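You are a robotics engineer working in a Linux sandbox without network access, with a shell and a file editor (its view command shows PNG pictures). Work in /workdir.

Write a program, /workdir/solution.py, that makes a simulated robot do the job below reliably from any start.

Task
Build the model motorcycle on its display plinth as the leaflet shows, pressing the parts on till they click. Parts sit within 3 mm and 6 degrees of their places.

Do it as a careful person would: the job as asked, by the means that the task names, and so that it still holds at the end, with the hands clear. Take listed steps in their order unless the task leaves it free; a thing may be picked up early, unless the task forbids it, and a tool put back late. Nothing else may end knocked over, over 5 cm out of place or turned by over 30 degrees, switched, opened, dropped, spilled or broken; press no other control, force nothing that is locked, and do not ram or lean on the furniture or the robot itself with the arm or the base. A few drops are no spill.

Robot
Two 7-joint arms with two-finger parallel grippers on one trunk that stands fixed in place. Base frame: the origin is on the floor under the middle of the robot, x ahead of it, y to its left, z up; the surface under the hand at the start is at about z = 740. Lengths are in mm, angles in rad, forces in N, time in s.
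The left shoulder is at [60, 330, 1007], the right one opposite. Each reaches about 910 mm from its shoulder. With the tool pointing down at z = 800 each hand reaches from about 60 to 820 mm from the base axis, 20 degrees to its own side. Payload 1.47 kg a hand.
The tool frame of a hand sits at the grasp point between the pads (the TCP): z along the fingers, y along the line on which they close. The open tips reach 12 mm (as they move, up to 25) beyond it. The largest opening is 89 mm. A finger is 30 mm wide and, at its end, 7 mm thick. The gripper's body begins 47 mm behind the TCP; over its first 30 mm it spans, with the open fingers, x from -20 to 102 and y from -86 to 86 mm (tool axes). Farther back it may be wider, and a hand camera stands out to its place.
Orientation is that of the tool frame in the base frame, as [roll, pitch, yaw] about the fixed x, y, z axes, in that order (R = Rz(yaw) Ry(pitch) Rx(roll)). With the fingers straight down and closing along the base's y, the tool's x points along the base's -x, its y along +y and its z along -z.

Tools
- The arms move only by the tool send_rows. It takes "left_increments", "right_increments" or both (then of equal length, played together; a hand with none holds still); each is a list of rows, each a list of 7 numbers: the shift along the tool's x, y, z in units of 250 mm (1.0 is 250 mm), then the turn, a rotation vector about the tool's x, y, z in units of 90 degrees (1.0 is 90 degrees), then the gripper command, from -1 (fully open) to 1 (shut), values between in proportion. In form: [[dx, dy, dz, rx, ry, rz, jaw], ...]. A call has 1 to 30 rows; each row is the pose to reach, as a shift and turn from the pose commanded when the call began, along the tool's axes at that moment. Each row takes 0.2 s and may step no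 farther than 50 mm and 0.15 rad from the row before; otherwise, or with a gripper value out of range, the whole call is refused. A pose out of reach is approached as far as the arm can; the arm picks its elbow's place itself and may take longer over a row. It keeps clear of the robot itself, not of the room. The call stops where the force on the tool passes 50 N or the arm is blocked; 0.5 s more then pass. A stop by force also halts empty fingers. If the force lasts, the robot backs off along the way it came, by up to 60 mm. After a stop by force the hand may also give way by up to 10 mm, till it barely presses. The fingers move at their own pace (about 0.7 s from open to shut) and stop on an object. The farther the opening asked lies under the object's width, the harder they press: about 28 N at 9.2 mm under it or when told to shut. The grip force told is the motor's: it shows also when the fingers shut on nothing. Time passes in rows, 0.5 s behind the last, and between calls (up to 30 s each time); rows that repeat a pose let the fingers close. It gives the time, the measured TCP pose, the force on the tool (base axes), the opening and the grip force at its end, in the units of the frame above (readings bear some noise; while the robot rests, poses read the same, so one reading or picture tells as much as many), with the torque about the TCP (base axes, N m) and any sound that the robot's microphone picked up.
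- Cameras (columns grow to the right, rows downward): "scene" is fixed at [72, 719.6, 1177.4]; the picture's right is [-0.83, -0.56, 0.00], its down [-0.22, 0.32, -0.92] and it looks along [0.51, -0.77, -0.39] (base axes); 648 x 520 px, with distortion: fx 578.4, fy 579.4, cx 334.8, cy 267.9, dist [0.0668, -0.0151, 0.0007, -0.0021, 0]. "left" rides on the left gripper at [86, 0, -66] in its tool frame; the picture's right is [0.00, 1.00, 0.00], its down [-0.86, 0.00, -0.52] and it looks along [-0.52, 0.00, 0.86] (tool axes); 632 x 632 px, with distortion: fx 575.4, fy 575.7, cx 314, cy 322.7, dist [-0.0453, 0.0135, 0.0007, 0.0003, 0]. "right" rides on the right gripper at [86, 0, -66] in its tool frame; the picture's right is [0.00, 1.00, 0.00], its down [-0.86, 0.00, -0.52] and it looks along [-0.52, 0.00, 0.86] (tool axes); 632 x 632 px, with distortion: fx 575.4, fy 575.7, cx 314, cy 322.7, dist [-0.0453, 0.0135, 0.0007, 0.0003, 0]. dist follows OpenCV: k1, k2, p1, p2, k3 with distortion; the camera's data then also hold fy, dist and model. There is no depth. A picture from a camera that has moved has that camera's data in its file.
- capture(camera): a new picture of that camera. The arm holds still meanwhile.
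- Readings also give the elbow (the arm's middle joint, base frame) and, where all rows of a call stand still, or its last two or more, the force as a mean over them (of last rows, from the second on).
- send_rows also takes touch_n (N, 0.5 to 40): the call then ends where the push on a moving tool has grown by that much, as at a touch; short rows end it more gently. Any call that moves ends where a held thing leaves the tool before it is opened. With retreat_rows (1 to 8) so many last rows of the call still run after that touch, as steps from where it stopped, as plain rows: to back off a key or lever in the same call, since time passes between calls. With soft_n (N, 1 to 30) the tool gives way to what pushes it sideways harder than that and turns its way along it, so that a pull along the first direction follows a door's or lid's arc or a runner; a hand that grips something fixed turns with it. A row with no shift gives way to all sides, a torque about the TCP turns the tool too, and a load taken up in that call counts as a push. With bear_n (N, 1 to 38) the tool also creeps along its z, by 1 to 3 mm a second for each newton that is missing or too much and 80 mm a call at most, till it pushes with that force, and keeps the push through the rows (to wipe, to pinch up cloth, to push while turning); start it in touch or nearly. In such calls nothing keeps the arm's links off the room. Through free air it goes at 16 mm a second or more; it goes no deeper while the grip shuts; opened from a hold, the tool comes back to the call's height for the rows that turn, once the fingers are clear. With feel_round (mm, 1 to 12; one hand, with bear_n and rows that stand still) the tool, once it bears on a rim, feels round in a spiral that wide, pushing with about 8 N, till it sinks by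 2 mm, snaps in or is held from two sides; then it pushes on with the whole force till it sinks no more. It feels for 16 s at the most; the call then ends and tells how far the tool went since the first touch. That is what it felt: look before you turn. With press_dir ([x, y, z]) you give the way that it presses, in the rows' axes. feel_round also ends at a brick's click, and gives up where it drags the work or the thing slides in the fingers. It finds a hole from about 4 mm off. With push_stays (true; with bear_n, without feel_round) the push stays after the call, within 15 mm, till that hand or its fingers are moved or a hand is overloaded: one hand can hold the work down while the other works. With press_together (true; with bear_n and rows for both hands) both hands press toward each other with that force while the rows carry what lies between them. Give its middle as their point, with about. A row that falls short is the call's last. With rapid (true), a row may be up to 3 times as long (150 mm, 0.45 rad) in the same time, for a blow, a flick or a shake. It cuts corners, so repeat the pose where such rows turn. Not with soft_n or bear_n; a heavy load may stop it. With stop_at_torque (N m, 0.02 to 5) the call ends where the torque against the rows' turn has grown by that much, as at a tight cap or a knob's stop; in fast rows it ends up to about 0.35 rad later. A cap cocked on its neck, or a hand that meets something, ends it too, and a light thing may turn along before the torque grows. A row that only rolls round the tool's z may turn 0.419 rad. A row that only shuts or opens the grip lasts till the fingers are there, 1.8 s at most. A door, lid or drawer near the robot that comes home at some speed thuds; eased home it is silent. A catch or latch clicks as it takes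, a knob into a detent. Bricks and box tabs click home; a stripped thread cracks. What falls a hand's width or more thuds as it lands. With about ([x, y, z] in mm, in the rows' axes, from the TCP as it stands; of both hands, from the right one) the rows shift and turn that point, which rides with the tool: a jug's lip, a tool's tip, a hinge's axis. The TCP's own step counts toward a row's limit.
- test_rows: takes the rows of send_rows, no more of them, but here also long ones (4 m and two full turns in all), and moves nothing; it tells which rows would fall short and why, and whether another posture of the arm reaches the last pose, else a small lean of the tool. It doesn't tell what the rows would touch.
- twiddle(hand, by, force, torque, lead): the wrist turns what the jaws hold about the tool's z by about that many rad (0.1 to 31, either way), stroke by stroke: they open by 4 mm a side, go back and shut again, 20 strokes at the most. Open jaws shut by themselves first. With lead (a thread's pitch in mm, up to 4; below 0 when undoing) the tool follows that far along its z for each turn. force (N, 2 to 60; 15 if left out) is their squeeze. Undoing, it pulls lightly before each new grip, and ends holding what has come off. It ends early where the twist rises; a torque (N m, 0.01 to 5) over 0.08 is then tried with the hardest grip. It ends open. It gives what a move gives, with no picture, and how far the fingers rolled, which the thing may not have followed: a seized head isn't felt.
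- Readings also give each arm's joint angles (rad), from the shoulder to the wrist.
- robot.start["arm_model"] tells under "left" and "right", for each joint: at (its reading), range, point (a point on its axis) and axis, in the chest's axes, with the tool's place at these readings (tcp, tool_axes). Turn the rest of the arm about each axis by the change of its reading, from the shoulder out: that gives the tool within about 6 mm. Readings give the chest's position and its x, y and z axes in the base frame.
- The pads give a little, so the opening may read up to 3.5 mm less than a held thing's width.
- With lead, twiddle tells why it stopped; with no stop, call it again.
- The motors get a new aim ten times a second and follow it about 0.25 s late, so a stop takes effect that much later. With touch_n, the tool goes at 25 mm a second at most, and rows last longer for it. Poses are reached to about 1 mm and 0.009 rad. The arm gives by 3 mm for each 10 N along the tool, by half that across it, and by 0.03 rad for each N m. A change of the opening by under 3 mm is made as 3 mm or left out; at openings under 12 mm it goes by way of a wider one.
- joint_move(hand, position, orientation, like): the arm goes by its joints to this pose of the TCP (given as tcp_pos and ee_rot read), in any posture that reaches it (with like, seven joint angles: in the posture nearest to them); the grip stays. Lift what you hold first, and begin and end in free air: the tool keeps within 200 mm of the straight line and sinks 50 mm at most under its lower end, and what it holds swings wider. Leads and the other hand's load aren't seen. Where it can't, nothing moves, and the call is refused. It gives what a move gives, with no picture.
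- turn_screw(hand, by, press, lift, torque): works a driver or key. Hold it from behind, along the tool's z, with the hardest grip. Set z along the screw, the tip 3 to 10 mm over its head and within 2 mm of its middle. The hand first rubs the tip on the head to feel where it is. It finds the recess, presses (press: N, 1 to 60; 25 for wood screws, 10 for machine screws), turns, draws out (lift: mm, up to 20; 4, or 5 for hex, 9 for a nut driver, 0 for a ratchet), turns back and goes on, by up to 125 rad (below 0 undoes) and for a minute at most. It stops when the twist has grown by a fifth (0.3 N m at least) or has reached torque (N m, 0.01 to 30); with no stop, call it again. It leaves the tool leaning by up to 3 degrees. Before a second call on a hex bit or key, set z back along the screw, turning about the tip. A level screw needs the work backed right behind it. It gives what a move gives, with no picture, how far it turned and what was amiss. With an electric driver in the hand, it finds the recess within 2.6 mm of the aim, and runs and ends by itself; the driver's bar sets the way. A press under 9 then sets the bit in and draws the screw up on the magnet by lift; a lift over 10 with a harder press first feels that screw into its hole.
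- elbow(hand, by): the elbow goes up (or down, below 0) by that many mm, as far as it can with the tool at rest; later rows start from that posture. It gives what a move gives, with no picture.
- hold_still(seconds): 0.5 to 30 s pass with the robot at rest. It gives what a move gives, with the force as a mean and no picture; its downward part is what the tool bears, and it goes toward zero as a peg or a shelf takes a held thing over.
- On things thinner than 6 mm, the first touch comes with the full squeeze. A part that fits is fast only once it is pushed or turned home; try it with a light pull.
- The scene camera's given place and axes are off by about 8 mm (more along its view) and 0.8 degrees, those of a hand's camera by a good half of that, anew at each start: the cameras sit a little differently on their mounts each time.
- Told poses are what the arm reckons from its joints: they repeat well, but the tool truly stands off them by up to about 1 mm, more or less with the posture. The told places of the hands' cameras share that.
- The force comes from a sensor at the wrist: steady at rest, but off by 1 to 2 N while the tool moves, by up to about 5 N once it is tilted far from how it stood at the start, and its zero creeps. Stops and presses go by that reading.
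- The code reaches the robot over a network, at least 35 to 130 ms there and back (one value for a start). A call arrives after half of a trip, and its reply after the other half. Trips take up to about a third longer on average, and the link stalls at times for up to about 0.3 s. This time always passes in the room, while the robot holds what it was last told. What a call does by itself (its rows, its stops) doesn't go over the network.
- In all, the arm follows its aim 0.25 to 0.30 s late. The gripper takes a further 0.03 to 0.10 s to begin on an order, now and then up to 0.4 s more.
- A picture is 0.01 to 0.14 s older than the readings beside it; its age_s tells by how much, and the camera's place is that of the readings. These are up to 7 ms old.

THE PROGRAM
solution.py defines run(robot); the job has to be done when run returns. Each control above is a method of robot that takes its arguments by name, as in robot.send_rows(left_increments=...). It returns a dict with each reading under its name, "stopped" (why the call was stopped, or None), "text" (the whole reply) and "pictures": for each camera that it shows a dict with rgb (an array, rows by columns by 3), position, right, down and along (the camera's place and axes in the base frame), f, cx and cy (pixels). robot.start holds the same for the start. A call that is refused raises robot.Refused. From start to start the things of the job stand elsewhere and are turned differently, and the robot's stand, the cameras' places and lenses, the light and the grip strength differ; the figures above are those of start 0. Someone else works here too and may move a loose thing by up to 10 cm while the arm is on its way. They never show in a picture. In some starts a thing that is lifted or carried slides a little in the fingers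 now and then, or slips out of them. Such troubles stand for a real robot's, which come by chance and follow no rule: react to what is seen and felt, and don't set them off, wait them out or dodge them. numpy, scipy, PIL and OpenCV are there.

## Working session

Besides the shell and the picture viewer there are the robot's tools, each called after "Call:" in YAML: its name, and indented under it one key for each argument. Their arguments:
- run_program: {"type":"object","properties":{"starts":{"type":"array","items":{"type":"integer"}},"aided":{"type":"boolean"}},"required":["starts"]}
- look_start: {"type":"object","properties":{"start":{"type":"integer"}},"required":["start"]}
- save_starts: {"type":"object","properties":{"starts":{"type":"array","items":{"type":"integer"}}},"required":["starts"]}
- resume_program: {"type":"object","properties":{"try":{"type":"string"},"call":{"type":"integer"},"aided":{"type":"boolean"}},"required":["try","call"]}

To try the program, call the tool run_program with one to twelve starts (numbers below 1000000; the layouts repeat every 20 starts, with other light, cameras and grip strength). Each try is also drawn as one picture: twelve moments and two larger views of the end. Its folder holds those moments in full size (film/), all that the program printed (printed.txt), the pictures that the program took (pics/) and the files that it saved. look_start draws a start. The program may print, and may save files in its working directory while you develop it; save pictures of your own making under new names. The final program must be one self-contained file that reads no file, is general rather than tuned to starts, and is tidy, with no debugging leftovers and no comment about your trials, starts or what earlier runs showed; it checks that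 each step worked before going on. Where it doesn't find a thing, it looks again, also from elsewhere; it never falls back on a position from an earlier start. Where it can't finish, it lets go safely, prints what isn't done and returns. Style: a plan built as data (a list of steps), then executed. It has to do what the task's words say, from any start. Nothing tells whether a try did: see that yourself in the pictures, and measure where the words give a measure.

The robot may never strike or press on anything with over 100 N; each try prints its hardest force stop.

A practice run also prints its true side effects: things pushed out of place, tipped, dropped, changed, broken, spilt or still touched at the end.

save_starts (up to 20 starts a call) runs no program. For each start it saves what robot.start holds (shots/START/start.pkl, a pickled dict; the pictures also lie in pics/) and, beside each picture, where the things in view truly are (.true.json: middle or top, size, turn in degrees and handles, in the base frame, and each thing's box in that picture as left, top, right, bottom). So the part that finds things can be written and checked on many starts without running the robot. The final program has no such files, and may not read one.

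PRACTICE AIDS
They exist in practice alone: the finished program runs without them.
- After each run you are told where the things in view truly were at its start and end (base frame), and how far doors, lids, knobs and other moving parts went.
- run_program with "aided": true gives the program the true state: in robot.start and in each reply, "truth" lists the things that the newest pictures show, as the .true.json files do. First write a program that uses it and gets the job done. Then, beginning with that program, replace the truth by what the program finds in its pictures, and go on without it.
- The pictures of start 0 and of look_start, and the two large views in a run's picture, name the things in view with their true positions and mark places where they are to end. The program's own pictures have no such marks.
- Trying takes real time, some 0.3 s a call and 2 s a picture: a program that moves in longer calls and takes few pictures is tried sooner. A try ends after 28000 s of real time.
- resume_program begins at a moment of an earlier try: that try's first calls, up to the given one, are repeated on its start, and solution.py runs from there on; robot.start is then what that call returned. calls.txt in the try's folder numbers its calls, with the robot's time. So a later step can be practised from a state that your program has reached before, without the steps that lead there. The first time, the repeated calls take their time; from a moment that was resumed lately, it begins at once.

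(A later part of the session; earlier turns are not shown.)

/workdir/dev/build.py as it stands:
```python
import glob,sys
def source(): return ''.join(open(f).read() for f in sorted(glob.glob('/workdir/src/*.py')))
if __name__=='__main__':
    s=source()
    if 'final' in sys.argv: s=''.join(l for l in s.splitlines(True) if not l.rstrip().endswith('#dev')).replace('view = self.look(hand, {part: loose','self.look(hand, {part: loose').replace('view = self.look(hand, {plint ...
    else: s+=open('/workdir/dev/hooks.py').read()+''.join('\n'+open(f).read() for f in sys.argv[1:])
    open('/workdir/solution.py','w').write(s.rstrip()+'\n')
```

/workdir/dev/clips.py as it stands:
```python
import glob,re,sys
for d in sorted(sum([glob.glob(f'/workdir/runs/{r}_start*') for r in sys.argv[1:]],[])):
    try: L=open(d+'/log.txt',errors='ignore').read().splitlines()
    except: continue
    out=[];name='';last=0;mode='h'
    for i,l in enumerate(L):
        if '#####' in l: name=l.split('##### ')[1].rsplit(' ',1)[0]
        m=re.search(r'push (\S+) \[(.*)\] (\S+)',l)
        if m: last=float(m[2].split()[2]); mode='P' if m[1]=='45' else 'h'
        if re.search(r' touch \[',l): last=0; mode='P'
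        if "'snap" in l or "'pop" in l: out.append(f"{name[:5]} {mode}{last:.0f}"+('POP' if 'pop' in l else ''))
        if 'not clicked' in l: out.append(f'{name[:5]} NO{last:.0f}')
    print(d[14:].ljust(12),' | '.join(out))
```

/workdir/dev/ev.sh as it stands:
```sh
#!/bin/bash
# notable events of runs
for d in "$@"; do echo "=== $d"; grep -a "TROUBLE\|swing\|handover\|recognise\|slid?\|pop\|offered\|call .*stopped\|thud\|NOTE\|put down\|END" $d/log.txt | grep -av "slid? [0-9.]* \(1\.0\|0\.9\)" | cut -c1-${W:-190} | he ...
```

```bash
cd /workdir; awk '/##### right/{exit} 1' runs/040_start98/log.txt | grep -av " short " | cut -c1-150; tail -3 runs/040_start98/log.txt | cut -c1-250; cd dev; python build.py
```

```text
456 0s ##### handlebar 0
462 566s touch [-0.09  0.64 -1.32  0.46  0.33  0.08]
468 574s touch [-0.55  0.19 -2.27 -0.07  0.06  0.17]
469 575s steady [ 0.02 -3.2  24.3 ]
469 575s    push 16 [-0.02 -0.2   0.5 ] 0.0 [0. 0.]
470 576s    push 16 [ 0.33 -0.73  4.8 ] 0.5 [0.53 0.26]
471 577s    push 16 [-0.1   0.21  9.5 ] 0.9 [ 0.47 -0.34]
472 579s    push 16 [ 0.8  -0.87 14.9 ] 1.1 [ 0.2  -0.02]
476 584s after [ 1.81 -0.17  1.24 -0.36 -5.18  0.07] 0.84 plinth [ 0.25  2.32 -0.25]
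476 584s == saved s002_handlebar.pkl cpu 1 MB 128
476 584s ##### handlebar 0
484 594s touch [ 0.39  0.69 -1.42 -0.39  0.02 -0.25]
490 602s touch [ 0.37  0.76 -2.12  0.05  0.12  0.07]
491 604s steady [ 1.01 -2.18 23.6 ]
491 604s    push 16 [ 0.09 -0.11  0.  ] 0.0 [0. 0.]
492 605s    push 16 [0.05 0.59 4.7 ] 0.18 [ 0.77 -0.37]
493 606s    push 16 [-0.65 -0.36  9.6 ] 0.41 [1.11 0.  ]
494 608s    push 16 [-0.07 -0.52 15.4 ] 0.61 [1.11 0.1 ]
498 612s after [ 1.88  0.46  1.26  2.42 -5.27 -0.26] 0.83 plinth [ 0.27  2.51 -0.32]
498 612s == saved s004_handlebar.pkl cpu 2 MB 129
498 612s ##### handlebar 0
506 623s touch [ 0.27  0.33 -1.72 -0.21 -0.11 -0.26]
512 630s touch [ 0.64  0.44 -1.89 -0.32  0.06  0.11]
513 632s steady [ 0.39 -3.53 24.8 ]
513 632s    push 45 [-0.1   0.01 -0.  ] 0.0 [0. 0.]
514 633s    push 45 [ 0.97 -0.29  4.6 ] 0.29 [ 0.1  -0.01]
515 634s    push 45 [ 0.78 -0.08  9.9 ] 0.39 [ 0.1  -0.01]
516 636s    push 45 [ 0.97 -1.21 16.3 ] 0.69 [0.03 0.3 ]
517 638s    push 45 [ 1.06 -1.22 19.6 ] 1.04 [-0.48  0.25]
518 639s    push 45 [ 0.9  -0.71 23.  ] 1.49 [-0.92 -0.22]
519 641s    push 45 [ 0.99 -0.72 26.7 ] 1.48 [-0.9  -0.02]
520 642s    push 45 [ 1.76  0.01 29.8 ] 1.69 [-1.01 -0.11]
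521 644s    push 45 [ 2.12 -0.33 33.6 ] 1.88 [-0.91 -0.12]
522 645s    push 45 [ 3.57 -1.97 37.9 ] 1.93 [-1.4   0.03]
523 647s    call send_rows {} {'heard': 'snap'}
523 647s    push 45 [ 5.45 -1.14 41.81] 2.58 [ 0.1  -0.11]
525 650s == saved s005_handlebar.pkl cpu 2 MB 129
602 736s after [-0.08 -0.02  0.25  0.07  0.02 -0.09] 0.82 plinth [0.32 2.93 0.27]
602 736s == saved s025_pillion_pad.pkl cpu 13 MB 192
605 740s review {'wide wheel': (0.61, 18), 'rear cylinder': (0.72, 132), 'front cylinder': (0.81, 144), 'narrow wheel': (0.76, 49), 'right pannier': (0.66, 205), 'left pannier': (0.85, 42), 'pillion pad': (0.7, 86)}
```

Call:
run_program:
  starts: [100,103,106,112,114,102,107,108,119,118,105,110]

```text
start 100: the program ran to its end; ended at 783 s after 676 calls; force stops 0; side effects: none; picture: runs/041_start100/film.png
truly, at the start (base frame, mm): wide wheel middle [680.0, 328.0, 799.0], turned -84.0 degrees; narrow wheel middle [751.0, -308.0, 799.0], turned -84.0 degrees; finned cylinder middle [502.0, -491.0, 753.0], turned -172.0 degrees; finned cylinder middle [505.0, -199.0, 765.0], turned -84.0 degrees; pillion pad middle [476.0, 265.0, 752.0], turned -84.0 degrees; leather pannier middle [402.0, 353.0, 764.0], turned -84.0 degrees; leather pannier middle [413.0, 258.0, 764.0], turned -84.0 degrees; main frame middle [521.0, 101.0, 796.0], turned -84.0 degrees; engine block middle [548.0, -104.0, 771.0], turned -84.0 degrees; twin exhaust middle [440.0, 72.0, 778.0], turned -84.0 degrees; frame backbone middle [609.0, -341.0, 785.0], turned -84.0 degrees; rear fender middle [565.0, 320.0, 776.0], turned -84.0 degrees; painted tank middle [461.0, -102.0, 760.0], turned -84.0 degrees; rider saddle middle [465.0, 364.0, 752.0],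 turned -84.0 degrees; front fork middle [682.0, -346.0, 807.0], turned -84.0 degrees; round headlamp middle [502.0, -285.0, 771.0], turned -84.0 degrees
truly, at the end (base frame, mm): wide wheel middle [642.0, 138.0, 815.0], turned -84.0 degrees; narrow wheel middle [672.0, -132.0, 815.0], turned -84.0 degrees; finned cylinder middle [656.0, 15.0, 843.0], turned 17.0 degrees; finned cylinder middle [661.0, -29.0, 843.0], turned -87.0 degrees; pillion pad middle [643.0, 130.0, 883.0], turned -84.0 degrees; leather pannier middle [602.0, 138.0, 844.0], turned -84.0 degrees; leather pannier middle [681.0, 147.0, 844.0], turned -83.0 degrees; main frame middle [651.0, 32.0, 832.0], turned -84.0 degrees; engine block middle [657.0, 11.0, 812.0], turned -84.0 degrees; twin exhaust middle [623.0, 42.0, 818.0], turned -84.0 degrees; frame backbone middle [658.0, -8.0, 886.0], turned -84.0 degrees; rear fender middle [643.0, 136.0, 853.0], turned -84.0 degrees; painted tank middle [660.0, -19.0, 898.0], turned -83.0 degrees; rider saddle middle [650.0, 69.0, 871.0], turned -85.0 degrees; front fork middle [671.0, -121.0, 865.0], turned -85.0 degrees; pullback handlebar middle [666.0, -67.0, 941.0], turned -84.0 degrees
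The motorcycle is built.

start 103: the program ran to its end; ended at 631 s after 513 calls; force stops 0; side effects: none; picture: runs/041_start103/film.png
truly, at the start (base frame, mm): wide wheel middle [671.0, 138.0, 799.0], turned -92.0 degrees; narrow wheel middle [643.0, -501.0, 799.0], turned -92.0 degrees; finned cylinder middle [479.0, -359.0, 765.0], turned -92.0 degrees; finned cylinder middle [417.0, -356.0, 765.0], turned -92.0 degrees; pillion pad middle [460.0, 107.0, 752.0], turned -92.0 degrees; leather pannier middle [401.0, 205.0, 764.0], turned -92.0 degrees; leather pannier middle [397.0, 110.0, 764.0], turned -92.0 degrees; main frame middle [479.0, -62.0, 796.0], turned -92.0 degrees; engine block middle [474.0, -269.0, 771.0], turned -92.0 degrees; twin exhaust middle [395.0, -78.0, 778.0], turned -92.0 degrees; frame backbone middle [498.0, -513.0, 785.0], turned -92.0 degrees; rear fender middle [556.0, 147.0, 776.0], turned -92.0 degrees; painted tank middle [389.0, -254.0, 760.0], turned -92.0 degrees; rider saddle middle [464.0, 206.0, 752.0], turned -92.0 degrees; front fork middle [569.0, -528.0, 807.0], turned -92.0 degrees; round headlamp middle [401.0, -440.0, 771.0], turned -92.0 degrees
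truly, at the end (base frame, mm): wide wheel middle [605.0, -44.0, 815.0], turned -93.0 degrees; narrow wheel middle [593.0, -315.0, 815.0], turned -93.0 degrees; finned cylinder middle [600.0, -167.0, 843.0], turned -93.0 degrees; finned cylinder middle [598.0, -212.0, 843.0], turned -89.0 degrees; pillion pad middle [605.0, -52.0, 883.0], turned -93.0 degrees; leather pannier middle [565.0, -37.0, 844.0], turned -92.0 degrees; leather pannier middle [645.0, -42.0, 844.0], turned -93.0 degrees; main frame middle [597.0, -150.0, 832.0], turned -93.0 degrees; engine block middle [600.0, -171.0, 812.0], turned -93.0 degrees; twin exhaust middle [572.0, -136.0, 818.0], turned -93.0 degrees; frame backbone middle [599.0, -190.0, 886.0], turned -93.0 degrees; rear fender middle [605.0, -45.0, 853.0], turned -93.0 degrees; painted tank middle [598.0, -201.0, 898.0], turned -93.0 degrees; rider saddle middle [602.0, -113.0, 871.0], turned -93.0 degrees; front fork middle [593.0, -304.0, 865.0], turned -93.0 degrees; round headlamp middle [594.0, -292.0, 903.0], turned -94.0 degrees
The motorcycle is built.

start 106: the program ran to its end; ended at 755 s after 625 calls; force stops 0; side effects: none; picture: runs/041_start106/film.png
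truly, at the start (base frame, mm): wide wheel middle [639.0, 373.0, 799.0], turned -12.0 degrees; narrow wheel middle [631.0, -414.0, 799.0], turned 86.0 degrees; finned cylinder middle [455.0, -208.0, 765.0], turned -89.0 degrees; finned cylinder middle [393.0, -209.0, 765.0], turned -89.0 degrees; pillion pad middle [407.0, 256.0, 752.0], turned -89.0 degrees; leather pannier middle [342.0, 350.0, 764.0], turned -89.0 degrees; leather pannier middle [344.0, 255.0, 764.0], turned -89.0 degrees; main frame middle [437.0, 88.0, 796.0], turned -89.0 degrees; engine block middle [444.0, -118.0, 771.0], turned -89.0 degrees; twin exhaust middle [354.0, 67.0, 778.0], turned -89.0 degrees; frame backbone middle [483.0, -360.0, 785.0], turned -89.0 degrees; rear fender middle [501.0, 302.0, 776.0], turned -89.0 degrees; painted tank middle [358.0, -109.0, 760.0], turned -89.0 degrees; rider saddle middle [405.0, 355.0, 752.0], turned -89.0 degrees; front fork middle [555.0, -372.0, 807.0], turned -89.0 degrees; round headlamp middle [381.0, -294.0, 771.0], turned -89.0 degrees
truly, at the end (base frame, mm): wide wheel middle [562.0, 113.0, 815.0], turned -89.0 degrees; narrow wheel middle [567.0, -158.0, 815.0], turned 91.0 degrees; finned cylinder middle [564.0, -10.0, 843.0], turned -89.0 degrees; finned cylinder middle [565.0, -55.0, 843.0], turned -86.0 degrees; pillion pad middle [563.0, 105.0, 883.0], turned -89.0 degrees; leather pannier middle [523.0, 117.0, 844.0], turned -89.0 degrees; leather pannier middle [602.0, 118.0, 844.0], turned -89.0 degrees; main frame middle [561.0, 7.0, 832.0], turned -89.0 degrees; engine block middle [565.0, -14.0, 812.0], turned -89.0 degrees; twin exhaust middle [534.0, 20.0, 818.0], turned -89.0 degrees; frame backbone middle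 [564.0, -33.0, 886.0], turned -89.0 degrees; rear fender middle [563.0, 112.0, 853.0], turned -89.0 degrees; painted tank middle [565.0, -44.0, 898.0], turned -89.0 degrees; rider saddle middle [563.0, 44.0, 871.0], turned -89.0 degrees; front fork middle [566.0, -147.0, 865.0], turned -89.0 degrees; round headlamp middle [566.0, -135.0, 903.0], turned -89.0 degrees
The motorcycle is built.

start 112: the program ran to its end; ended at 998 s after 874 calls; force stops 0; side effects: none; picture: runs/041_start112/film.png
truly, at the start (base frame, mm): wide wheel middle [603.0, 315.0, 799.0], turned -85.0 degrees; narrow wheel middle [657.0, -323.0, 799.0], turned -85.0 degrees; finned cylinder middle [476.0, -203.0, 765.0], turned -85.0 degrees; finned cylinder middle [414.0, -208.0, 765.0], turned -85.0 degrees; pillion pad middle [397.0, 257.0, 752.0], turned -85.0 degrees; leather pannier middle [326.0, 346.0, 764.0], turned -85.0 degrees; leather pannier middle [334.0, 252.0, 764.0], turned -85.0 degrees; main frame middle [438.0, 92.0, 796.0], turned -85.0 degrees; engine block middle [460.0, -114.0, 771.0], turned -85.0 degrees; twin exhaust middle [357.0, 64.0, 778.0], turned -85.0 degrees; frame backbone middle [514.0, -353.0, 785.0], turned -85.0 degrees; rear fender middle [488.0, 309.0, 776.0], turned -85.0 degrees; painted tank middle [373.0, -110.0, 760.0], turned -85.0 degrees; rider saddle middle [388.0, 356.0, 752.0], turned -85.0 degrees; front fork middle [588.0, -364.0, 774.0], turned -71.0 degrees; round headlamp middle [409.0, -294.0, 771.0], turned -85.0 degrees
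truly, at the end (base frame, mm): wide wheel middle [561.0, 126.0, 815.0], turned 95.0 degrees; narrow wheel middle [583.0, -144.0, 815.0], turned 95.0 degrees; finned cylinder middle [570.0, 3.0, 843.0], turned -85.0 degrees; finned cylinder middle [574.0, -41.0, 843.0], turned -82.0 degrees; pillion pad middle [561.0, 118.0, 883.0], turned -86.0 degrees; leather pannier middle [520.0, 127.0, 844.0], turned -85.0 degrees; leather pannier middle [600.0, 133.0, 844.0], turned -86.0 degrees; main frame middle [566.0, 20.0, 832.0], turned -86.0 degrees; engine block middle [572.0, -1.0, 812.0], turned -85.0 degrees; twin exhaust middle [539.0, 31.0, 818.0], turned -85.0 degrees; frame backbone middle [572.0, -20.0, 886.0], turned -85.0 degrees; rear fender middle [561.0, 125.0, 853.0], turned -85.0 degrees; painted tank middle [573.0, -31.0, 898.0], turned -86.0 degrees; rider saddle middle [566.0, 57.0, 871.0], turned -85.0 degrees; front fork middle [582.0, -134.0, 865.0], turned -85.0 degrees; pullback handlebar middle [577.0, -80.0, 941.0], turned -85.0 degrees
The motorcycle is built.

start 114: the program ran to its end; ended at 697 s after 558 calls; force stops 0; side effects: none; picture: runs/041_start114/film.png
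truly, at the start (base frame, mm): wide wheel middle [618.0, 405.0, 799.0], turned -86.0 degrees; narrow wheel middle [666.0, -233.0, 799.0], turned -86.0 degrees; finned cylinder middle [487.0, -111.0, 765.0], turned -86.0 degrees; finned cylinder middle [425.0, -116.0, 765.0], turned -86.0 degrees; pillion pad middle [411.0, 349.0, 752.0], turned -86.0 degrees; leather pannier middle [341.0, 439.0, 764.0], turned -86.0 degrees; leather pannier middle [348.0, 345.0, 764.0], turned -86.0 degrees; main frame middle [451.0, 184.0, 796.0], turned -86.0 degrees; engine block middle [471.0, -22.0, 771.0], turned -86.0 degrees; twin exhaust middle [369.0, 157.0, 778.0], turned -86.0 degrees; frame backbone middle [550.0, -271.0, 754.0], turned 124.0 degrees; rear fender middle [503.0, 401.0, 776.0], turned -86.0 degrees; painted tank middle [384.0, -18.0, 760.0], turned -86.0 degrees; rider saddle middle [404.0, 448.0, 752.0], turned -86.0 degrees; front fork middle [596.0, -268.0, 807.0], turned -86.0 degrees; round headlamp middle [418.0, -201.0, 771.0], turned -86.0 degrees
truly, at the end (base frame, mm): wide wheel middle [574.0, 217.0, 815.0], turned -86.0 degrees; narrow wheel middle [595.0, -54.0, 815.0], turned -86.0 degrees; finned cylinder middle [584.0, 93.0, 843.0], turned -87.0 degrees; finned cylinder middle [587.0, 49.0, 843.0], turned -89.0 degrees; pillion pad middle [575.0, 208.0, 883.0], turned -86.0 degrees; leather pannier middle [534.0, 218.0, 844.0], turned -86.0 degrees; leather pannier middle [614.0, 224.0, 844.0], turned -86.0 degrees; main frame middle [579.0, 111.0, 832.0], turned -86.0 degrees; engine block middle [585.0, 89.0, 812.0], turned -86.0 degrees; twin exhaust middle [552.0, 121.0, 818.0], turned -86.0 degrees; frame backbone middle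 [585.0, 70.0, 886.0], turned -86.0 degrees; rear fender middle [575.0, 215.0, 853.0], turned -86.0 degrees; painted tank middle [586.0, 59.0, 898.0], turned -86.0 degrees; rider saddle middle [580.0, 147.0, 871.0], turned -86.0 degrees; front fork middle [594.0, -44.0, 865.0], turned -86.0 degrees; round headlamp middle [593.0, -31.0, 903.0], turned -86.0 degrees
The motorcycle is built.

start 102: the program ran to its end; ended at 812 s after 681 calls; force stops 1, the hardest at 69 N; side effects: none; picture: runs/041_start102/film.png
truly, at the start (base frame, mm): wide wheel middle [662.0, 174.0, 799.0], turned -93.0 degrees; narrow wheel middle [623.0, -465.0, 799.0], turned -93.0 degrees; finned cylinder middle [462.0, -319.0, 765.0], turned -93.0 degrees; finned cylinder middle [400.0, -316.0, 765.0], turned -93.0 degrees; pillion pad middle [450.0, 147.0, 752.0], turned -93.0 degrees; leather pannier middle [393.0, 246.0, 764.0], turned -93.0 degrees; leather pannier middle [387.0, 151.0, 764.0], turned -93.0 degrees; main frame middle [467.0, -22.0, 796.0], turned -93.0 degrees; engine block middle [458.0, -229.0, 771.0], turned -93.0 degrees; twin exhaust middle [382.0, -38.0, 778.0], turned -93.0 degrees; frame backbone middle [477.0, -474.0, 785.0], turned -93.0 degrees; rear fender middle [547.0, 185.0, 776.0], turned -93.0 degrees; painted tank middle [373.0, -213.0, 760.0], turned -93.0 degrees; rider saddle middle [456.0, 246.0, 752.0], turned -93.0 degrees; front fork middle [529.0, -484.0, 767.0], turned 26.0 degrees; round headlamp middle [382.0, -400.0, 771.0], turned -93.0 degrees
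truly, at the end (base frame, mm): wide wheel middle [592.0, -7.0, 815.0], turned -94.0 degrees; narrow wheel middle [575.0, -278.0, 815.0], turned -94.0 degrees; finned cylinder middle [584.0, -130.0, 843.0], turned -92.0 degrees; finned cylinder middle [581.0, -175.0, 843.0], turned -93.0 degrees; pillion pad middle [591.0, -15.0, 883.0], turned -93.0 degrees; leather pannier middle [552.0, 0.0, 844.0], turned -93.0 degrees; leather pannier middle [632.0, -5.0, 844.0], turned -94.0 degrees; main frame middle [582.0, -112.0, 832.0], turned -94.0 degrees; engine block middle [585.0, -134.0, 812.0], turned -93.0 degrees; twin exhaust middle [556.0, -98.0, 818.0], turned -94.0 degrees; frame backbone middle [582.0, -153.0, 886.0], turned -94.0 degrees; rear fender middle [592.0, -8.0, 853.0], turned -94.0 degrees; painted tank middle [582.0, -164.0, 898.0], turned -94.0 degrees; rider saddle middle [587.0, -76.0, 871.0], turned -94.0 degrees; front fork middle [575.0, -267.0, 865.0], turned -94.0 degrees; round headlamp middle [576.0, -255.0, 903.0], turned -95.0 degrees
The motorcycle is built.

start 107: the program ran to its end; ended at 732 s after 560 calls; force stops 0; side effects: none; picture: runs/041_start107/film.png
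truly, at the start (base frame, mm): wide wheel middle [596.0, 321.0, 799.0], turned -86.0 degrees; narrow wheel middle [642.0, -318.0, 799.0], turned -86.0 degrees; finned cylinder middle [463.0, -195.0, 765.0], turned -86.0 degrees; finned cylinder middle [401.0, -200.0, 765.0], turned -86.0 degrees; pillion pad middle [389.0, 266.0, 752.0], turned -86.0 degrees; leather pannier middle [320.0, 356.0, 764.0], turned -86.0 degrees; leather pannier middle [327.0, 261.0, 764.0], turned -86.0 degrees; main frame middle [428.0, 100.0, 796.0], turned -86.0 degrees; engine block middle [447.0, -106.0, 771.0], turned -86.0 degrees; twin exhaust middle [347.0, 74.0, 778.0], turned -86.0 degrees; frame backbone middle [499.0, -346.0, 785.0], turned -86.0 degrees; rear fender middle [481.0, 317.0, 776.0], turned -86.0 degrees; painted tank middle [361.0, -101.0, 760.0], turned -86.0 degrees; rider saddle middle [382.0, 364.0, 752.0], turned -86.0 degrees; front fork middle [596.0, -381.0, 774.0], turned -69.0 degrees; round headlamp middle [394.0, -285.0, 771.0], turned -86.0 degrees
truly, at the end (base frame, mm): wide wheel middle [552.0, 133.0, 815.0], turned -86.0 degrees; narrow wheel middle [571.0, -137.0, 815.0], turned -86.0 degrees; finned cylinder middle [560.0, 10.0, 843.0], turned -86.0 degrees; finned cylinder middle [564.0, -34.0, 843.0], turned -89.0 degrees; pillion pad middle [552.0, 125.0, 883.0], turned -86.0 degrees; leather pannier middle [511.0, 135.0, 844.0], turned -86.0 degrees; leather pannier middle [591.0, 140.0, 844.0], turned -85.0 degrees; main frame middle [556.0, 28.0, 832.0], turned -86.0 degrees; engine block middle [562.0, 6.0, 812.0], turned -86.0 degrees; twin exhaust middle [529.0, 38.0, 818.0], turned -86.0 degrees; frame backbone middle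 [562.0, -13.0, 886.0], turned -86.0 degrees; rear fender middle [552.0, 132.0, 853.0], turned -86.0 degrees; painted tank middle [563.0, -24.0, 898.0], turned -86.0 degrees; rider saddle middle [557.0, 64.0, 871.0], turned -86.0 degrees; front fork middle [570.0, -127.0, 865.0], turned -86.0 degrees; round headlamp middle [569.0, -114.0, 903.0], turned -86.0 degrees
The motorcycle is built.

start 108: the program ran to its end; ended at 690 s after 570 calls; force stops 0; side effects: none; picture: runs/041_start108/film.png
truly, at the start (base frame, mm): wide wheel middle [626.0, 376.0, 799.0], turned -85.0 degrees; narrow wheel middle [685.0, -261.0, 799.0], turned -85.0 degrees; finned cylinder middle [504.0, -142.0, 765.0], turned -85.0 degrees; finned cylinder middle [442.0, -148.0, 765.0], turned -85.0 degrees; pillion pad middle [420.0, 317.0, 752.0], turned -85.0 degrees; leather pannier middle [349.0, 406.0, 764.0], turned -85.0 degrees; leather pannier middle [358.0, 311.0, 764.0], turned -85.0 degrees; main frame middle [463.0, 152.0, 796.0], turned -85.0 degrees; engine block middle [486.0, -53.0, 771.0], turned -85.0 degrees; twin exhaust middle [382.0, 124.0, 778.0], turned -85.0 degrees; frame backbone middle [569.0, -351.0, 753.0], turned 92.0 degrees; rear fender middle [511.0, 370.0, 776.0], turned -85.0 degrees; painted tank middle [400.0, -51.0, 760.0], turned -85.0 degrees; rider saddle middle [411.0, 416.0, 752.0], turned -85.0 degrees; front fork middle [616.0, -298.0, 807.0], turned -85.0 degrees; round headlamp middle [437.0, -234.0, 771.0], turned -85.0 degrees
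truly, at the end (base frame, mm): wide wheel middle [585.0, 187.0, 815.0], turned -85.0 degrees; narrow wheel middle [610.0, -84.0, 815.0], turned -85.0 degrees; finned cylinder middle [597.0, 63.0, 843.0], turned -84.0 degrees; finned cylinder middle [601.0, 19.0, 843.0], turned -88.0 degrees; pillion pad middle [586.0, 178.0, 883.0], turned -85.0 degrees; leather pannier middle [545.0, 187.0, 844.0], turned -85.0 degrees; leather pannier middle [625.0, 194.0, 844.0], turned -85.0 degrees; main frame middle [592.0, 80.0, 832.0], turned -85.0 degrees; engine block middle [598.0, 59.0, 812.0], turned -85.0 degrees; twin exhaust middle [565.0, 91.0, 818.0], turned -84.0 degrees; frame backbone middle [599.0, 40.0, 886.0], turned -84.0 degrees; rear fender middle [585.0, 185.0, 853.0], turned -85.0 degrees; painted tank middle [600.0, 29.0, 898.0], turned -84.0 degrees; rider saddle middle [592.0, 117.0, 871.0], turned -85.0 degrees; front fork middle [610.0, -73.0, 865.0], turned -84.0 degrees; pullback handlebar middle [605.0, -20.0, 941.0], turned -84.0 degrees
The motorcycle is built.

start 119: the program ran to its end; ended at 700 s after 585 calls; force stops 0; side effects: none; picture: runs/041_start119/film.png
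truly, at the start (base frame, mm): wide wheel middle [660.0, 171.0, 799.0], turned -95.0 degrees; narrow wheel middle [606.0, -467.0, 799.0], turned -95.0 degrees; finned cylinder middle [448.0, -318.0, 765.0], turned -95.0 degrees; finned cylinder middle [386.0, -313.0, 765.0], turned -95.0 degrees; pillion pad middle [447.0, 149.0, 752.0], turned -95.0 degrees; leather pannier middle [393.0, 249.0, 764.0], turned -95.0 degrees; leather pannier middle [385.0, 154.0, 764.0], turned -95.0 degrees; main frame middle [460.0, -21.0, 796.0], turned -95.0 degrees; engine block middle [447.0, -228.0, 771.0], turned -95.0 degrees; twin exhaust middle [375.0, -34.0, 778.0], turned -95.0 degrees; frame backbone middle [460.0, -473.0, 785.0], turned -95.0 degrees; rear fender middle [546.0, 185.0, 776.0], turned -95.0 degrees; painted tank middle [362.0, -210.0, 760.0], turned -95.0 degrees; rider saddle middle [456.0, 263.0, 752.0], turned 178.0 degrees; front fork middle [531.0, -491.0, 807.0], turned -95.0 degrees; round headlamp middle [366.0, -396.0, 771.0], turned -95.0 degrees
truly, at the end (base frame, mm): wide wheel middle [586.0, -9.0, 815.0], turned -95.0 degrees; narrow wheel middle [563.0, -280.0, 815.0], turned -95.0 degrees; finned cylinder middle [576.0, -132.0, 843.0], turned -92.0 degrees; finned cylinder middle [572.0, -177.0, 843.0], turned -98.0 degrees; pillion pad middle [586.0, -18.0, 883.0], turned -95.0 degrees; leather pannier middle [547.0, -1.0, 844.0], turned -95.0 degrees; leather pannier middle [626.0, -9.0, 844.0], turned -95.0 degrees; main frame middle [574.0, -115.0, 832.0], turned -95.0 degrees; engine block middle [576.0, -137.0, 812.0], turned -95.0 degrees; twin exhaust middle [549.0, -100.0, 818.0], turned -95.0 degrees; frame backbone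 middle [573.0, -155.0, 886.0], turned -95.0 degrees; rear fender middle [586.0, -11.0, 853.0], turned -95.0 degrees; painted tank middle [572.0, -166.0, 898.0], turned -95.0 degrees; rider saddle middle [580.0, -79.0, 871.0], turned -96.0 degrees; front fork middle [563.0, -269.0, 865.0], turned -95.0 degrees; round headlamp middle [565.0, -257.0, 903.0], turned -97.0 degrees
The motorcycle is built.

start 118: the program ran to its end; ended at 657 s after 544 calls; force stops 0; side effects: none; picture: runs/041_start118/film.png
truly, at the start (base frame, mm): wide wheel middle [644.0, 295.0, 799.0], turned -85.0 degrees; narrow wheel middle [697.0, -343.0, 799.0], turned -85.0 degrees; finned cylinder middle [517.0, -223.0, 765.0], turned -85.0 degrees; finned cylinder middle [455.0, -228.0, 765.0], turned -85.0 degrees; pillion pad middle [438.0, 237.0, 752.0], turned -85.0 degrees; leather pannier middle [367.0, 327.0, 764.0], turned -85.0 degrees; leather pannier middle [375.0, 232.0, 764.0], turned -85.0 degrees; main frame middle [479.0, 72.0, 796.0], turned -85.0 degrees; engine block middle [500.0, -134.0, 771.0], turned -85.0 degrees; twin exhaust middle [397.0, 45.0, 778.0], turned -85.0 degrees; frame backbone middle [554.0, -373.0, 785.0], turned -85.0 degrees; rear fender middle [529.0, 289.0, 776.0], turned -85.0 degrees; painted tank middle [414.0, -130.0, 760.0], turned -85.0 degrees; rider saddle middle [429.0, 336.0, 752.0], turned -85.0 degrees; front fork middle [627.0, -379.0, 807.0], turned -85.0 degrees; round headlamp middle [449.0, -314.0, 771.0], turned -85.0 degrees
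truly, at the end (base frame, mm): wide wheel middle [600.0, 105.0, 815.0], turned -85.0 degrees; narrow wheel middle [623.0, -166.0, 815.0], turned -85.0 degrees; finned cylinder middle [611.0, -18.0, 843.0], turned -85.0 degrees; finned cylinder middle [615.0, -63.0, 843.0], turned -88.0 degrees; pillion pad middle [600.0, 96.0, 883.0], turned -85.0 degrees; leather pannier middle [560.0, 106.0, 844.0], turned -85.0 degrees; leather pannier middle [639.0, 112.0, 844.0], turned -85.0 degrees; main frame middle [606.0, -1.0, 832.0], turned -85.0 degrees; engine block middle [612.0, -22.0, 812.0], turned -85.0 degrees; twin exhaust middle [579.0, 9.0, 818.0], turned -85.0 degrees; frame backbone middle [613.0, -41.0, 886.0], turned -85.0 degrees; rear fender middle [600.0, 103.0, 853.0], turned -85.0 degrees; painted tank middle [614.0, -52.0, 898.0], turned -85.0 degrees; rider saddle middle [606.0, 35.0, 871.0], turned -84.0 degrees; front fork middle [623.0, -155.0, 865.0], turned -85.0 degrees; round headlamp middle [622.0, -143.0, 903.0], turned -86.0 degrees
The motorcycle is built.

start 105: the program ran to its end; ended at 610 s after 514 calls; force stops 0; side effects: none; picture: runs/041_start105/film.png
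truly, at the start (base frame, mm): wide wheel middle [632.0, 357.0, 799.0], turned -89.0 degrees; narrow wheel middle [642.0, -283.0, 799.0], turned -89.0 degrees; finned cylinder middle [470.0, -151.0, 765.0], turned -89.0 degrees; finned cylinder middle [408.0, -152.0, 765.0], turned -89.0 degrees; pillion pad middle [423.0, 314.0, 752.0], turned -89.0 degrees; leather pannier middle [359.0, 408.0, 764.0], turned -89.0 degrees; leather pannier middle [360.0, 313.0, 764.0], turned -89.0 degrees; main frame middle [453.0, 146.0, 796.0], turned -89.0 degrees; engine block middle [460.0, -61.0, 771.0], turned -89.0 degrees; twin exhaust middle [369.0, 124.0, 778.0], turned -89.0 degrees; frame backbone middle [497.0, -303.0, 785.0], turned -89.0 degrees; rear fender middle [517.0, 359.0, 776.0], turned -89.0 degrees; painted tank middle [374.0, -51.0, 760.0], turned -89.0 degrees; rider saddle middle [421.0, 413.0, 752.0], turned -89.0 degrees; front fork middle [570.0, -314.0, 807.0], turned -89.0 degrees; round headlamp middle [396.0, -237.0, 771.0], turned -89.0 degrees
truly, at the end (base frame, mm): wide wheel middle [576.0, 171.0, 815.0], turned -90.0 degrees; narrow wheel middle [578.0, -101.0, 815.0], turned -90.0 degrees; finned cylinder middle [577.0, 47.0, 843.0], turned -166.0 degrees; finned cylinder middle [578.0, 3.0, 843.0], turned -93.0 degrees; pillion pad middle [576.0, 162.0, 883.0], turned -90.0 degrees; leather pannier middle [536.0, 175.0, 844.0], turned -90.0 degrees; leather pannier middle [616.0, 175.0, 844.0], turned -89.0 degrees; main frame middle [574.0, 65.0, 832.0], turned -89.0 degrees; engine block middle [578.0, 43.0, 812.0], turned -90.0 degrees; twin exhaust middle [548.0, 77.0, 818.0], turned -89.0 degrees; frame backbone middle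 [578.0, 24.0, 886.0], turned -89.0 degrees; rear fender middle [576.0, 169.0, 853.0], turned -90.0 degrees; painted tank middle [578.0, 13.0, 898.0], turned -90.0 degrees; rider saddle middle [577.0, 101.0, 871.0], turned -90.0 degrees; front fork middle [579.0, -90.0, 865.0], turned -89.0 degrees; pullback handlebar middle [578.0, -36.0, 941.0], turned -89.0 degrees
The motorcycle is built.

start 110: the program ran to its end; ended at 597 s after 503 calls; force stops 0; side effects: none; picture: runs/041_start110/film.png
truly, at the start (base frame, mm): wide wheel middle [638.0, 204.0, 799.0], turned -89.0 degrees; narrow wheel middle [653.0, -436.0, 799.0], turned -89.0 degrees; finned cylinder middle [480.0, -305.0, 765.0], turned -89.0 degrees; finned cylinder middle [418.0, -306.0, 765.0], turned -89.0 degrees; pillion pad middle [429.0, 159.0, 752.0], turned -89.0 degrees; leather pannier middle [364.0, 253.0, 764.0], turned -89.0 degrees; leather pannier middle [366.0, 158.0, 764.0], turned -89.0 degrees; main frame middle [460.0, -9.0, 796.0], turned -89.0 degrees; engine block middle [469.0, -215.0, 771.0], turned -89.0 degrees; twin exhaust middle [377.0, -31.0, 778.0], turned -89.0 degrees; frame backbone middle [508.0, -457.0, 785.0], turned -89.0 degrees; rear fender middle [523.0, 205.0, 776.0], turned -89.0 degrees; painted tank middle [382.0, -206.0, 760.0], turned -89.0 degrees; rider saddle middle [426.0, 258.0, 752.0], turned -89.0 degrees; front fork middle [580.0, -468.0, 807.0], turned -89.0 degrees; round headlamp middle [407.0, -391.0, 771.0], turned -89.0 degrees
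truly, at the end (base frame, mm): wide wheel middle [584.0, 18.0, 815.0], turned -89.0 degrees; narrow wheel middle [590.0, -254.0, 815.0], turned -89.0 degrees; finned cylinder middle [587.0, -105.0, 843.0], turned -89.0 degrees; finned cylinder middle [588.0, -150.0, 843.0], turned -85.0 degrees; pillion pad middle [584.0, 9.0, 883.0], turned -89.0 degrees; leather pannier middle [543.0, 21.0, 844.0], turned -88.0 degrees; leather pannier middle [624.0, 23.0, 844.0], turned -88.0 degrees; main frame middle [583.0, -88.0, 832.0], turned -89.0 degrees; engine block middle [588.0, -110.0, 812.0], turned -88.0 degrees; twin exhaust middle [557.0, -76.0, 818.0], turned -89.0 degrees; frame backbone middle [587.0, -128.0, 886.0], turned -89.0 degrees; rear fender middle [584.0, 16.0, 853.0], turned -88.0 degrees; painted tank middle [587.0, -140.0, 898.0], turned -89.0 degrees; rider saddle middle [585.0, -52.0, 871.0], turned -89.0 degrees; front fork middle [590.0, -243.0, 865.0], turned -89.0 degrees; round headlamp middle [590.0, -231.0, 903.0], turned -89.0 degrees
The motorcycle is built.
```

```bash
cd /workdir; cp -r src /tmp/src_041; N=30 W=170 dev/ev.sh runs/041_start* | grep -av "END\|swing"; cd dev; python clips.py 041
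```

```text
=== runs/041_start100
47 56s recognise rear cylinder 140 False 150 0.05 [ 183.54 -110.88   19.92] [0.03 0.01 1.  ]
47 56s recognise rear cylinder 140 True 289 0.05 [ 183.61 -110.97   19.92] [0.03 0.01 1.  ]
56 86s recognise rear cylinder 140 False 150 0.05 [ 183.49 -111.51   21.39] [0.04 0.03 1.  ]
83 103s recognise rear cylinder 140 False 150 0.05 [ 184.6  -113.12   21.92] [0.02 0.04 1.  ]
92 116s recognise rear cylinder 140 False 150 0.02 [ 184.55 -109.77   19.7 ] [-0.  0.  1.]
135 142s recognise rear cylinder 140 False 150 0.88 [ 474.62 -208.73    6.39] [-0.76  0.64  0.09]
144 153s recognise rear cylinder 14 False 150 0.82 [ 474.39 -208.37    6.15] [-0.77  0.63  0.07]
=== runs/041_start102
45 50s recognise fork 140 False 570 0.8 [345.01 -32.25  21.49] [-0.11  0.99 -0.06]
54 62s recognise fork 14 False 570 0.77 [345.12 -32.29  21.49] [-0.11  0.99 -0.06]
155 183s slid? 8.7 1.12 0.84 [  0.71   0.05  -1.88  -0.99 -15.4    1.25]
164 195s TROUBLE the rear cylinder missed its pegs
175 215s    call send_rows {'bear_n': 10, 'feel_round': 2.5} {'stopped': 'stopped in row 3 (right hand): it sank and bears again, or is held from two sides; the commanded
176 216s TROUBLE the rear cylinder missed its pegs
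187 234s    call send_rows {'bear_n': 10, 'feel_round': 2.5} {'stopped': 'stopped in row 3 (right hand): it sank and bears again, or is held from two sides; the commanded
225 280s    call send_rows {} {'stopped': 'stopped in row 7 (right hand): the force on the tool passed its limit at 69 N (the readings are from after the stop); the comma
225 280s TROUBLE the exhaust met something on its way down
229 282s slid? 0.26 57.47 0.89 [-0.6   0.68 -4.46  2.05 -4.12 -6.58]
229 282s TROUBLE the exhaust has slid too far in the fingers
230 282s handover right cost 35.56 15.85 [-165.33  -77.56  178.63  -83.08   60.44  -73.82] [-108.96  -89.81  186.55  110.46  -31.34 -103.67]
237 298s offered [-0.07  0.86 -1.02  1.29 -1.04 -0.63] 0.77
239 299s offered [ 0.09 -0.05 -0.2  -0.54  0.23 -0.1 ] 0.75
248 311s handover left cost 0.0 5.8 [-106.48  -83.86  239.59   87.88  -58.1   -80.58] [-167.59  -82.83  223.85 -110.26   30.3  -101.12]
254 320s offered [ 0.46  0.34  1.25 -0.49  0.33 -0.15] 0.81
256 321s offered [ 0.16  0.13  0.27 -0.08 -0.02 -0.02] 0.82
394 478s slid? 5.43 1.36 0.7 [ 1.36 -0.5  -1.52  0.19  0.22  0.3 ]
454 541s handover right cost 200.0 46 [-164.63  -84.36  207.25  -89.95   97.78  -20.8 ] [-108.72  -83.48  200.79 -149.29  -15.74   63.45]
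462 557s offered [-1.63  0.07 -0.86  0.25 -0.1  -0.18] 0.89
464 559s offered [ 0.26 -0.17 -0.72 -0.03 -0.15  0.01] 0.89
=== runs/041_start103
198 239s slid? 6.9 1.51 0.79 [-0.09  0.01  4.18 -0.54 -0.46 -0.1 ]
275 324s slid? 1.38 4.63 0.67 [ 2.38  0.82 -2.37 -0.08  0.22  0.03]
412 507s TROUBLE the handlebar missed its pegs
415 508s slid? 0.17 43.44 0.74 [-0.08 -0.02  4.45  0.33  0.03  0.64]
417 511s slid? 7.72 0.87 0.67 [-0.88 -2.11  3.8   0.67  2.44  1.65]
=== runs/041_start105
299 348s TROUBLE the narrow wheel missed its pegs
412 488s TROUBLE the handlebar missed its pegs
=== runs/041_start106
43 50s recognise wide wheel 140 False 120 0.91 [-393.07   84.18   53.56] [0.02 0.   1.  ]
58 62s recognise wide wheel 14 False 120 0.92 [-393.07   84.15   53.47] [ 0.02 -0.    1.  ]
69 76s recognise narrow wheel 140 False 117 0.87 [393.95  62.91  53.24] [ 0.03 -0.01  1.  ]
78 87s recognise narrow wheel 14 False 117 0.9 [394.05  63.02  53.11] [ 0.03 -0.    1.  ]
153 174s slid? 0.25 40.69 0.68 [ -2.02   0.    16.79   0.47 -39.46   0.28]
153 174s TROUBLE the engine has slid too far in the fingers
154 174s handover right cost 7.74 50.19 [ -44.54  -76.87  163.08 -135.2   -43.44 -103.48] [  -0.21  -72.62  168.24   66.67 -101.58  -74.15]
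160 186s offered [-0.49  1.75  0.03  0.46  0.07 -1.28] 0.73
162 189s offered [ 0.19  0.34 -0.07  0.43  0.    0.4 ] 0.77
171 202s handover left cost 0.0 46 [ -12.53  -70.78  145.83   43.7  -130.3   -38.11] [-34.39 -77.98 156.15 114.29  96.78  62.12]
177 210s offered [ 0.12 -1.25 -0.11 -2.35 -0.35  0.34] 0.7
179 212s offered [ 2.65 -1.32 -2.69 -1.62 -2.34  0.3 ] 0.66
190 227s slid? 0.25 39.59 0.69 [ 1.93  0.62 -2.78 -3.56  2.47 -0.06]
372 438s    call send_rows {} {'heard': 'pop'}
395 464s slid? 2.8 2.22 0.64 [ 1.83  0.49 -2.46  0.16 -0.24  0.3 ]
=== runs/041_start107
45 55s recognise fork 140 False 570 0.77 [379.93   9.45  28.64] [ 0.87 -0.1   0.48]
54 69s recognise fork 14 False 570 0.78 [380.04   9.36  28.7 ] [ 0.87 -0.1   0.48]
309 398s slid? 6.48 1.12 0.73 [ 1.65  0.38 -1.66  0.06  0.73 -0.16]
357 454s handover right cost 180.0 46 [-47.49 -75.85 280.33  14.18 132.83  21.38] [  33.    -73.09  258.      4.94 -134.1   -25.59]
364 467s offered [ 0.31  0.28  0.01  0.17 -0.17 -0.17] 0.82
366 469s offered [-0.64  0.07  0.16  0.02  0.1  -0.06] 0.79
=== runs/041_start108
46 54s recognise backbone 140 False 744 0.77 [398.92 -64.29   7.07] [-0.    1.    0.01]
55 67s recognise backbone 14 False 744 0.79 [398.97 -64.33   7.  ] [-0.  1. -0.]
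229 272s handover right cost 20.0 14 [  24.44 -117.53  170.93  -82.95  105.82  -24.71] [  67.12  -41.51  187.1   109.72 -105.32  -63.75]
237 286s slid? 0.19 53.4 0.84 [ 2.01 -2.76 -0.19  0.56 -3.37 -1.37]
237 286s offered [ 1.44 -3.47 -4.13  0.58  1.45 -3.32] 0.84
239 289s offered [ 0.29  0.02  0.69  0.1  -0.06  0.04] 0.84
334 394s slid? 4.63 1.12 0.59 [ 0.62  0.03 -1.12  0.5  -0.15 -2.04]
=== runs/041_start110
189 224s slid? 8.35 1.28 0.82 [ 0.09 -0.01  2.26 -0.16 -0.81 -0.05]
278 323s slid? 4.34 1.61 0.7 [ 1.88 -0.35 -1.75 -0.14  0.34  0.17]
322 372s slid? 0.22 38.28 0.63 [ 0.6   0.15 12.02 -0.13 18.72 -0.18]
=== runs/041_start112
45 53s recognise fork 140 False 570 0.77 [354.82 -12.24  28.17] [ 0.09  1.   -0.01]
54 67s recognise fork 14 False 570 0.79 [354.84 -12.33  28.24] [ 0.09  1.   -0.01]
68 91s slid? 1.66 5.26 0.82 [-21.4    0.05  12.56  -0.05  38.32  -0.23]
68 91s TROUBLE the wide wheel has slid too far in the fingers
69 91s handover left cost 0.0 29 [  35.66  -78.36  161.59 -118.26  -14.3   110.17] [-68.33 -69.96 162.25  19.13  91.4   12.35]
77 107s offered [-0.06  0.44  1.13  0.08 -0.01 -0.22] 0.89
79 109s offered [-0.18  0.01  0.41 -0.08  0.04  0.05] 0.89
142 191s slid? 0.25 51.17 0.8 [ -0.65  -0.08   6.42   0.18 -18.22  -0.74]
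362 452s slid? 4.97 1.8 0.87 [ 24.33  -0.08  12.19   0.49 -44.45   0.36]
362 452s TROUBLE the narrow wheel has slid too far in the fingers
363 452s handover right cost 68.0 23.2 [ -65.15  -69.9   187.74 -121.6    23.66 -116.7 ] [  35.66  -77.73  184.91 -119.19  -12.6   111.06]
371 469s offered [ 0.21 -0.6  -0.83  0.1  -0.05  0.5 ] 0.89
373 470s offered [-0.09 -0.25  0.01 -0.14  0.1  -0.09] 0.88
411 508s TROUBLE joint_move was refused: it found no way there; nothing moved
440 529s TROUBLE joint_move was refused: it found no way there; nothing moved
469 550s TROUBLE joint_move was refused: it found no way there; nothing moved
469 550s put down narrow wheel [ -23.81 -141.94  102.63  121.49 -120.99   12.11] 11.44
499 558s TROUBLE joint_move was refused: it found no way there; nothing moved
=== runs/041_start114
46 53s recognise backbone 140 False 744 0.87 [349.23 -58.82   8.3 ] [-0.02  1.    0.  ]
55 66s recognise backbone 14 False 744 0.85 [349.32 -58.81   8.17] [-0.02  1.   -0.  ]
206 258s handover right cost 20.0 14 [ 71.38 -54.86 174.37 -83.46 104.29 -24.78] [  80.54 -106.59  170.04  109.82 -103.31  -63.74]
214 273s offered [-0.01 -0.   -0.95 -0.3   0.36  0.2 ] 0.8
216 275s offered [ 0.03  0.07 -0.24 -0.01  0.02 -0.08] 0.83
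236 300s slid? 4.6 1.31 0.6 [-0.7   0.1  -0.9  -0.05  0.82  0.01]
=== runs/041_start118
126 146s slid? 7.98 1.19 0.84 [  0.88   0.02  -1.82  -0.69 -15.57   0.61]
136 159s TROUBLE the rear cylinder missed its pegs
147 179s    call send_rows {'bear_n': 10, 'feel_round': 2.5} {'stopped': 'stopped in row 3 (right hand): it sank and bears again, or is held from two sides; the commanded
148 180s TROUBLE the rear cylinder missed its pegs
159 199s    call send_rows {'bear_n': 10, 'feel_round': 2.5} {'stopped': 'stopped in row 3 (right hand): it sank and bears again, or is held from two sides; the commanded
=== runs/041_start119
45 48s recognise saddle 140 False 150 0.95 [-395.34 -151.21    6.47] [ 0.01 -0.01  1.  ]
57 59s recognise saddle 14 False 150 0.94 [-395.38 -151.24    6.26] [0.01 0.01 1.  ]
146 163s slid? 8.56 1.12 0.84 [  0.36   0.05  -1.48  -0.62 -17.01   1.56]
155 175s TROUBLE the rear cylinder missed its pegs
166 198s    call send_rows {'bear_n': 10, 'feel_round': 2.5} {'stopped': 'stopped in row 3 (right hand): it sank and bears again, or is held from two sides; the commanded
318 372s slid? 4.48 1.62 0.73 [ 1.8  -0.33 -1.7   0.05  0.45  0.  ]
422 498s slid? 4.14 1.18 0.68 [ 0.25 -0.7  -0.   -2.   -0.22  1.  ]
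425 502s slid? 5.03 1.31 0.79 [ 0.39  0.05 -0.34 -3.14 -1.21 -1.15]
519 623s TROUBLE the left pannier is not where it seemed to be
528 632s recognise left pannier 140 False 240 0.84 [-372.69 -193.64   19.25] [-0.01 -0.02  1.  ]
537 641s recognise left pannier 14 False 240 0.81 [-372.6  -193.44   19.23] [ 0. -0.  1.]
041_start100 frame h20 | engin h21 | exhau P24 | backb h22 | fende h26 | saddl P23 | tank P28 | fork P26 | lamp P9 | handl P27 | pilli h3
041_start102 frame h13 | engin P30 | exhau h21 | backb h22 | fende h18 | saddl P24 | tank P21 | fork P14 | lamp P18 | handl P11 | pilli h3
041_start103 frame h14 | engin h21 | exhau P24 | backb h12 | fende h24 | saddl h12 | tank h19 | fork P28 | lamp P19 | handl P23 | pilli h3
041_start105 frame h13 | engin h19 | exhau h19 | backb h20 | fende h17 | saddl h12 | tank h20 | fork P24 | lamp P10 | handl P21 | pilli h2
041_start106 frame P27 | engin h25 | exhau h19 | backb h11 | fende h20 | saddl P23 | saddl P28POP | saddl P25 | tank h19 | fork P26 | lamp P16 | handl P23 | pilli h3POP
041_start107 frame P20 | engin P28 | exhau h20 | backb h11 | fende h22 | saddl h13 | tank h23 | fork P24 | lamp P15 | handl P32 | pilli h3
041_start108 frame h24 | engin P26 | exhau h15 | backb h22 | fende h24 | saddl h13 | tank h20 | fork P26 | lamp P14 | handl P25 | pilli h2
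041_start110 frame h12 | engin h14 | exhau h17 | backb h14 | fende h19 | saddl P26 | tank h24 | fork P24 | lamp P20 | handl P11 | pilli h3
041_start112 frame h17 | engin h23 | exhau h19 | backb h12 | fende h19 | saddl P24 | tank h22 | fork P22 | lamp P11 | handl P26 | pilli h2
041_start114 frame h19 | engin h21 | exhau h16 | backb h21 | fende h20 | saddl h13 | tank P25 | fork P20 | lamp P22 | handl P23 | pilli h2
041_start118 frame h20 | engin h19 | exhau h14 | backb h11 | fende h20 | saddl P25 | tank h20 | fork P20 | lamp P16 | handl P20 | pilli h2
041_start119 frame h20 | engin h24 | exhau h20 | backb h12 | fende h21 | saddl P24 | tank P25 | fork P25 | lamp P16 | handl P16 | pilli h3
```

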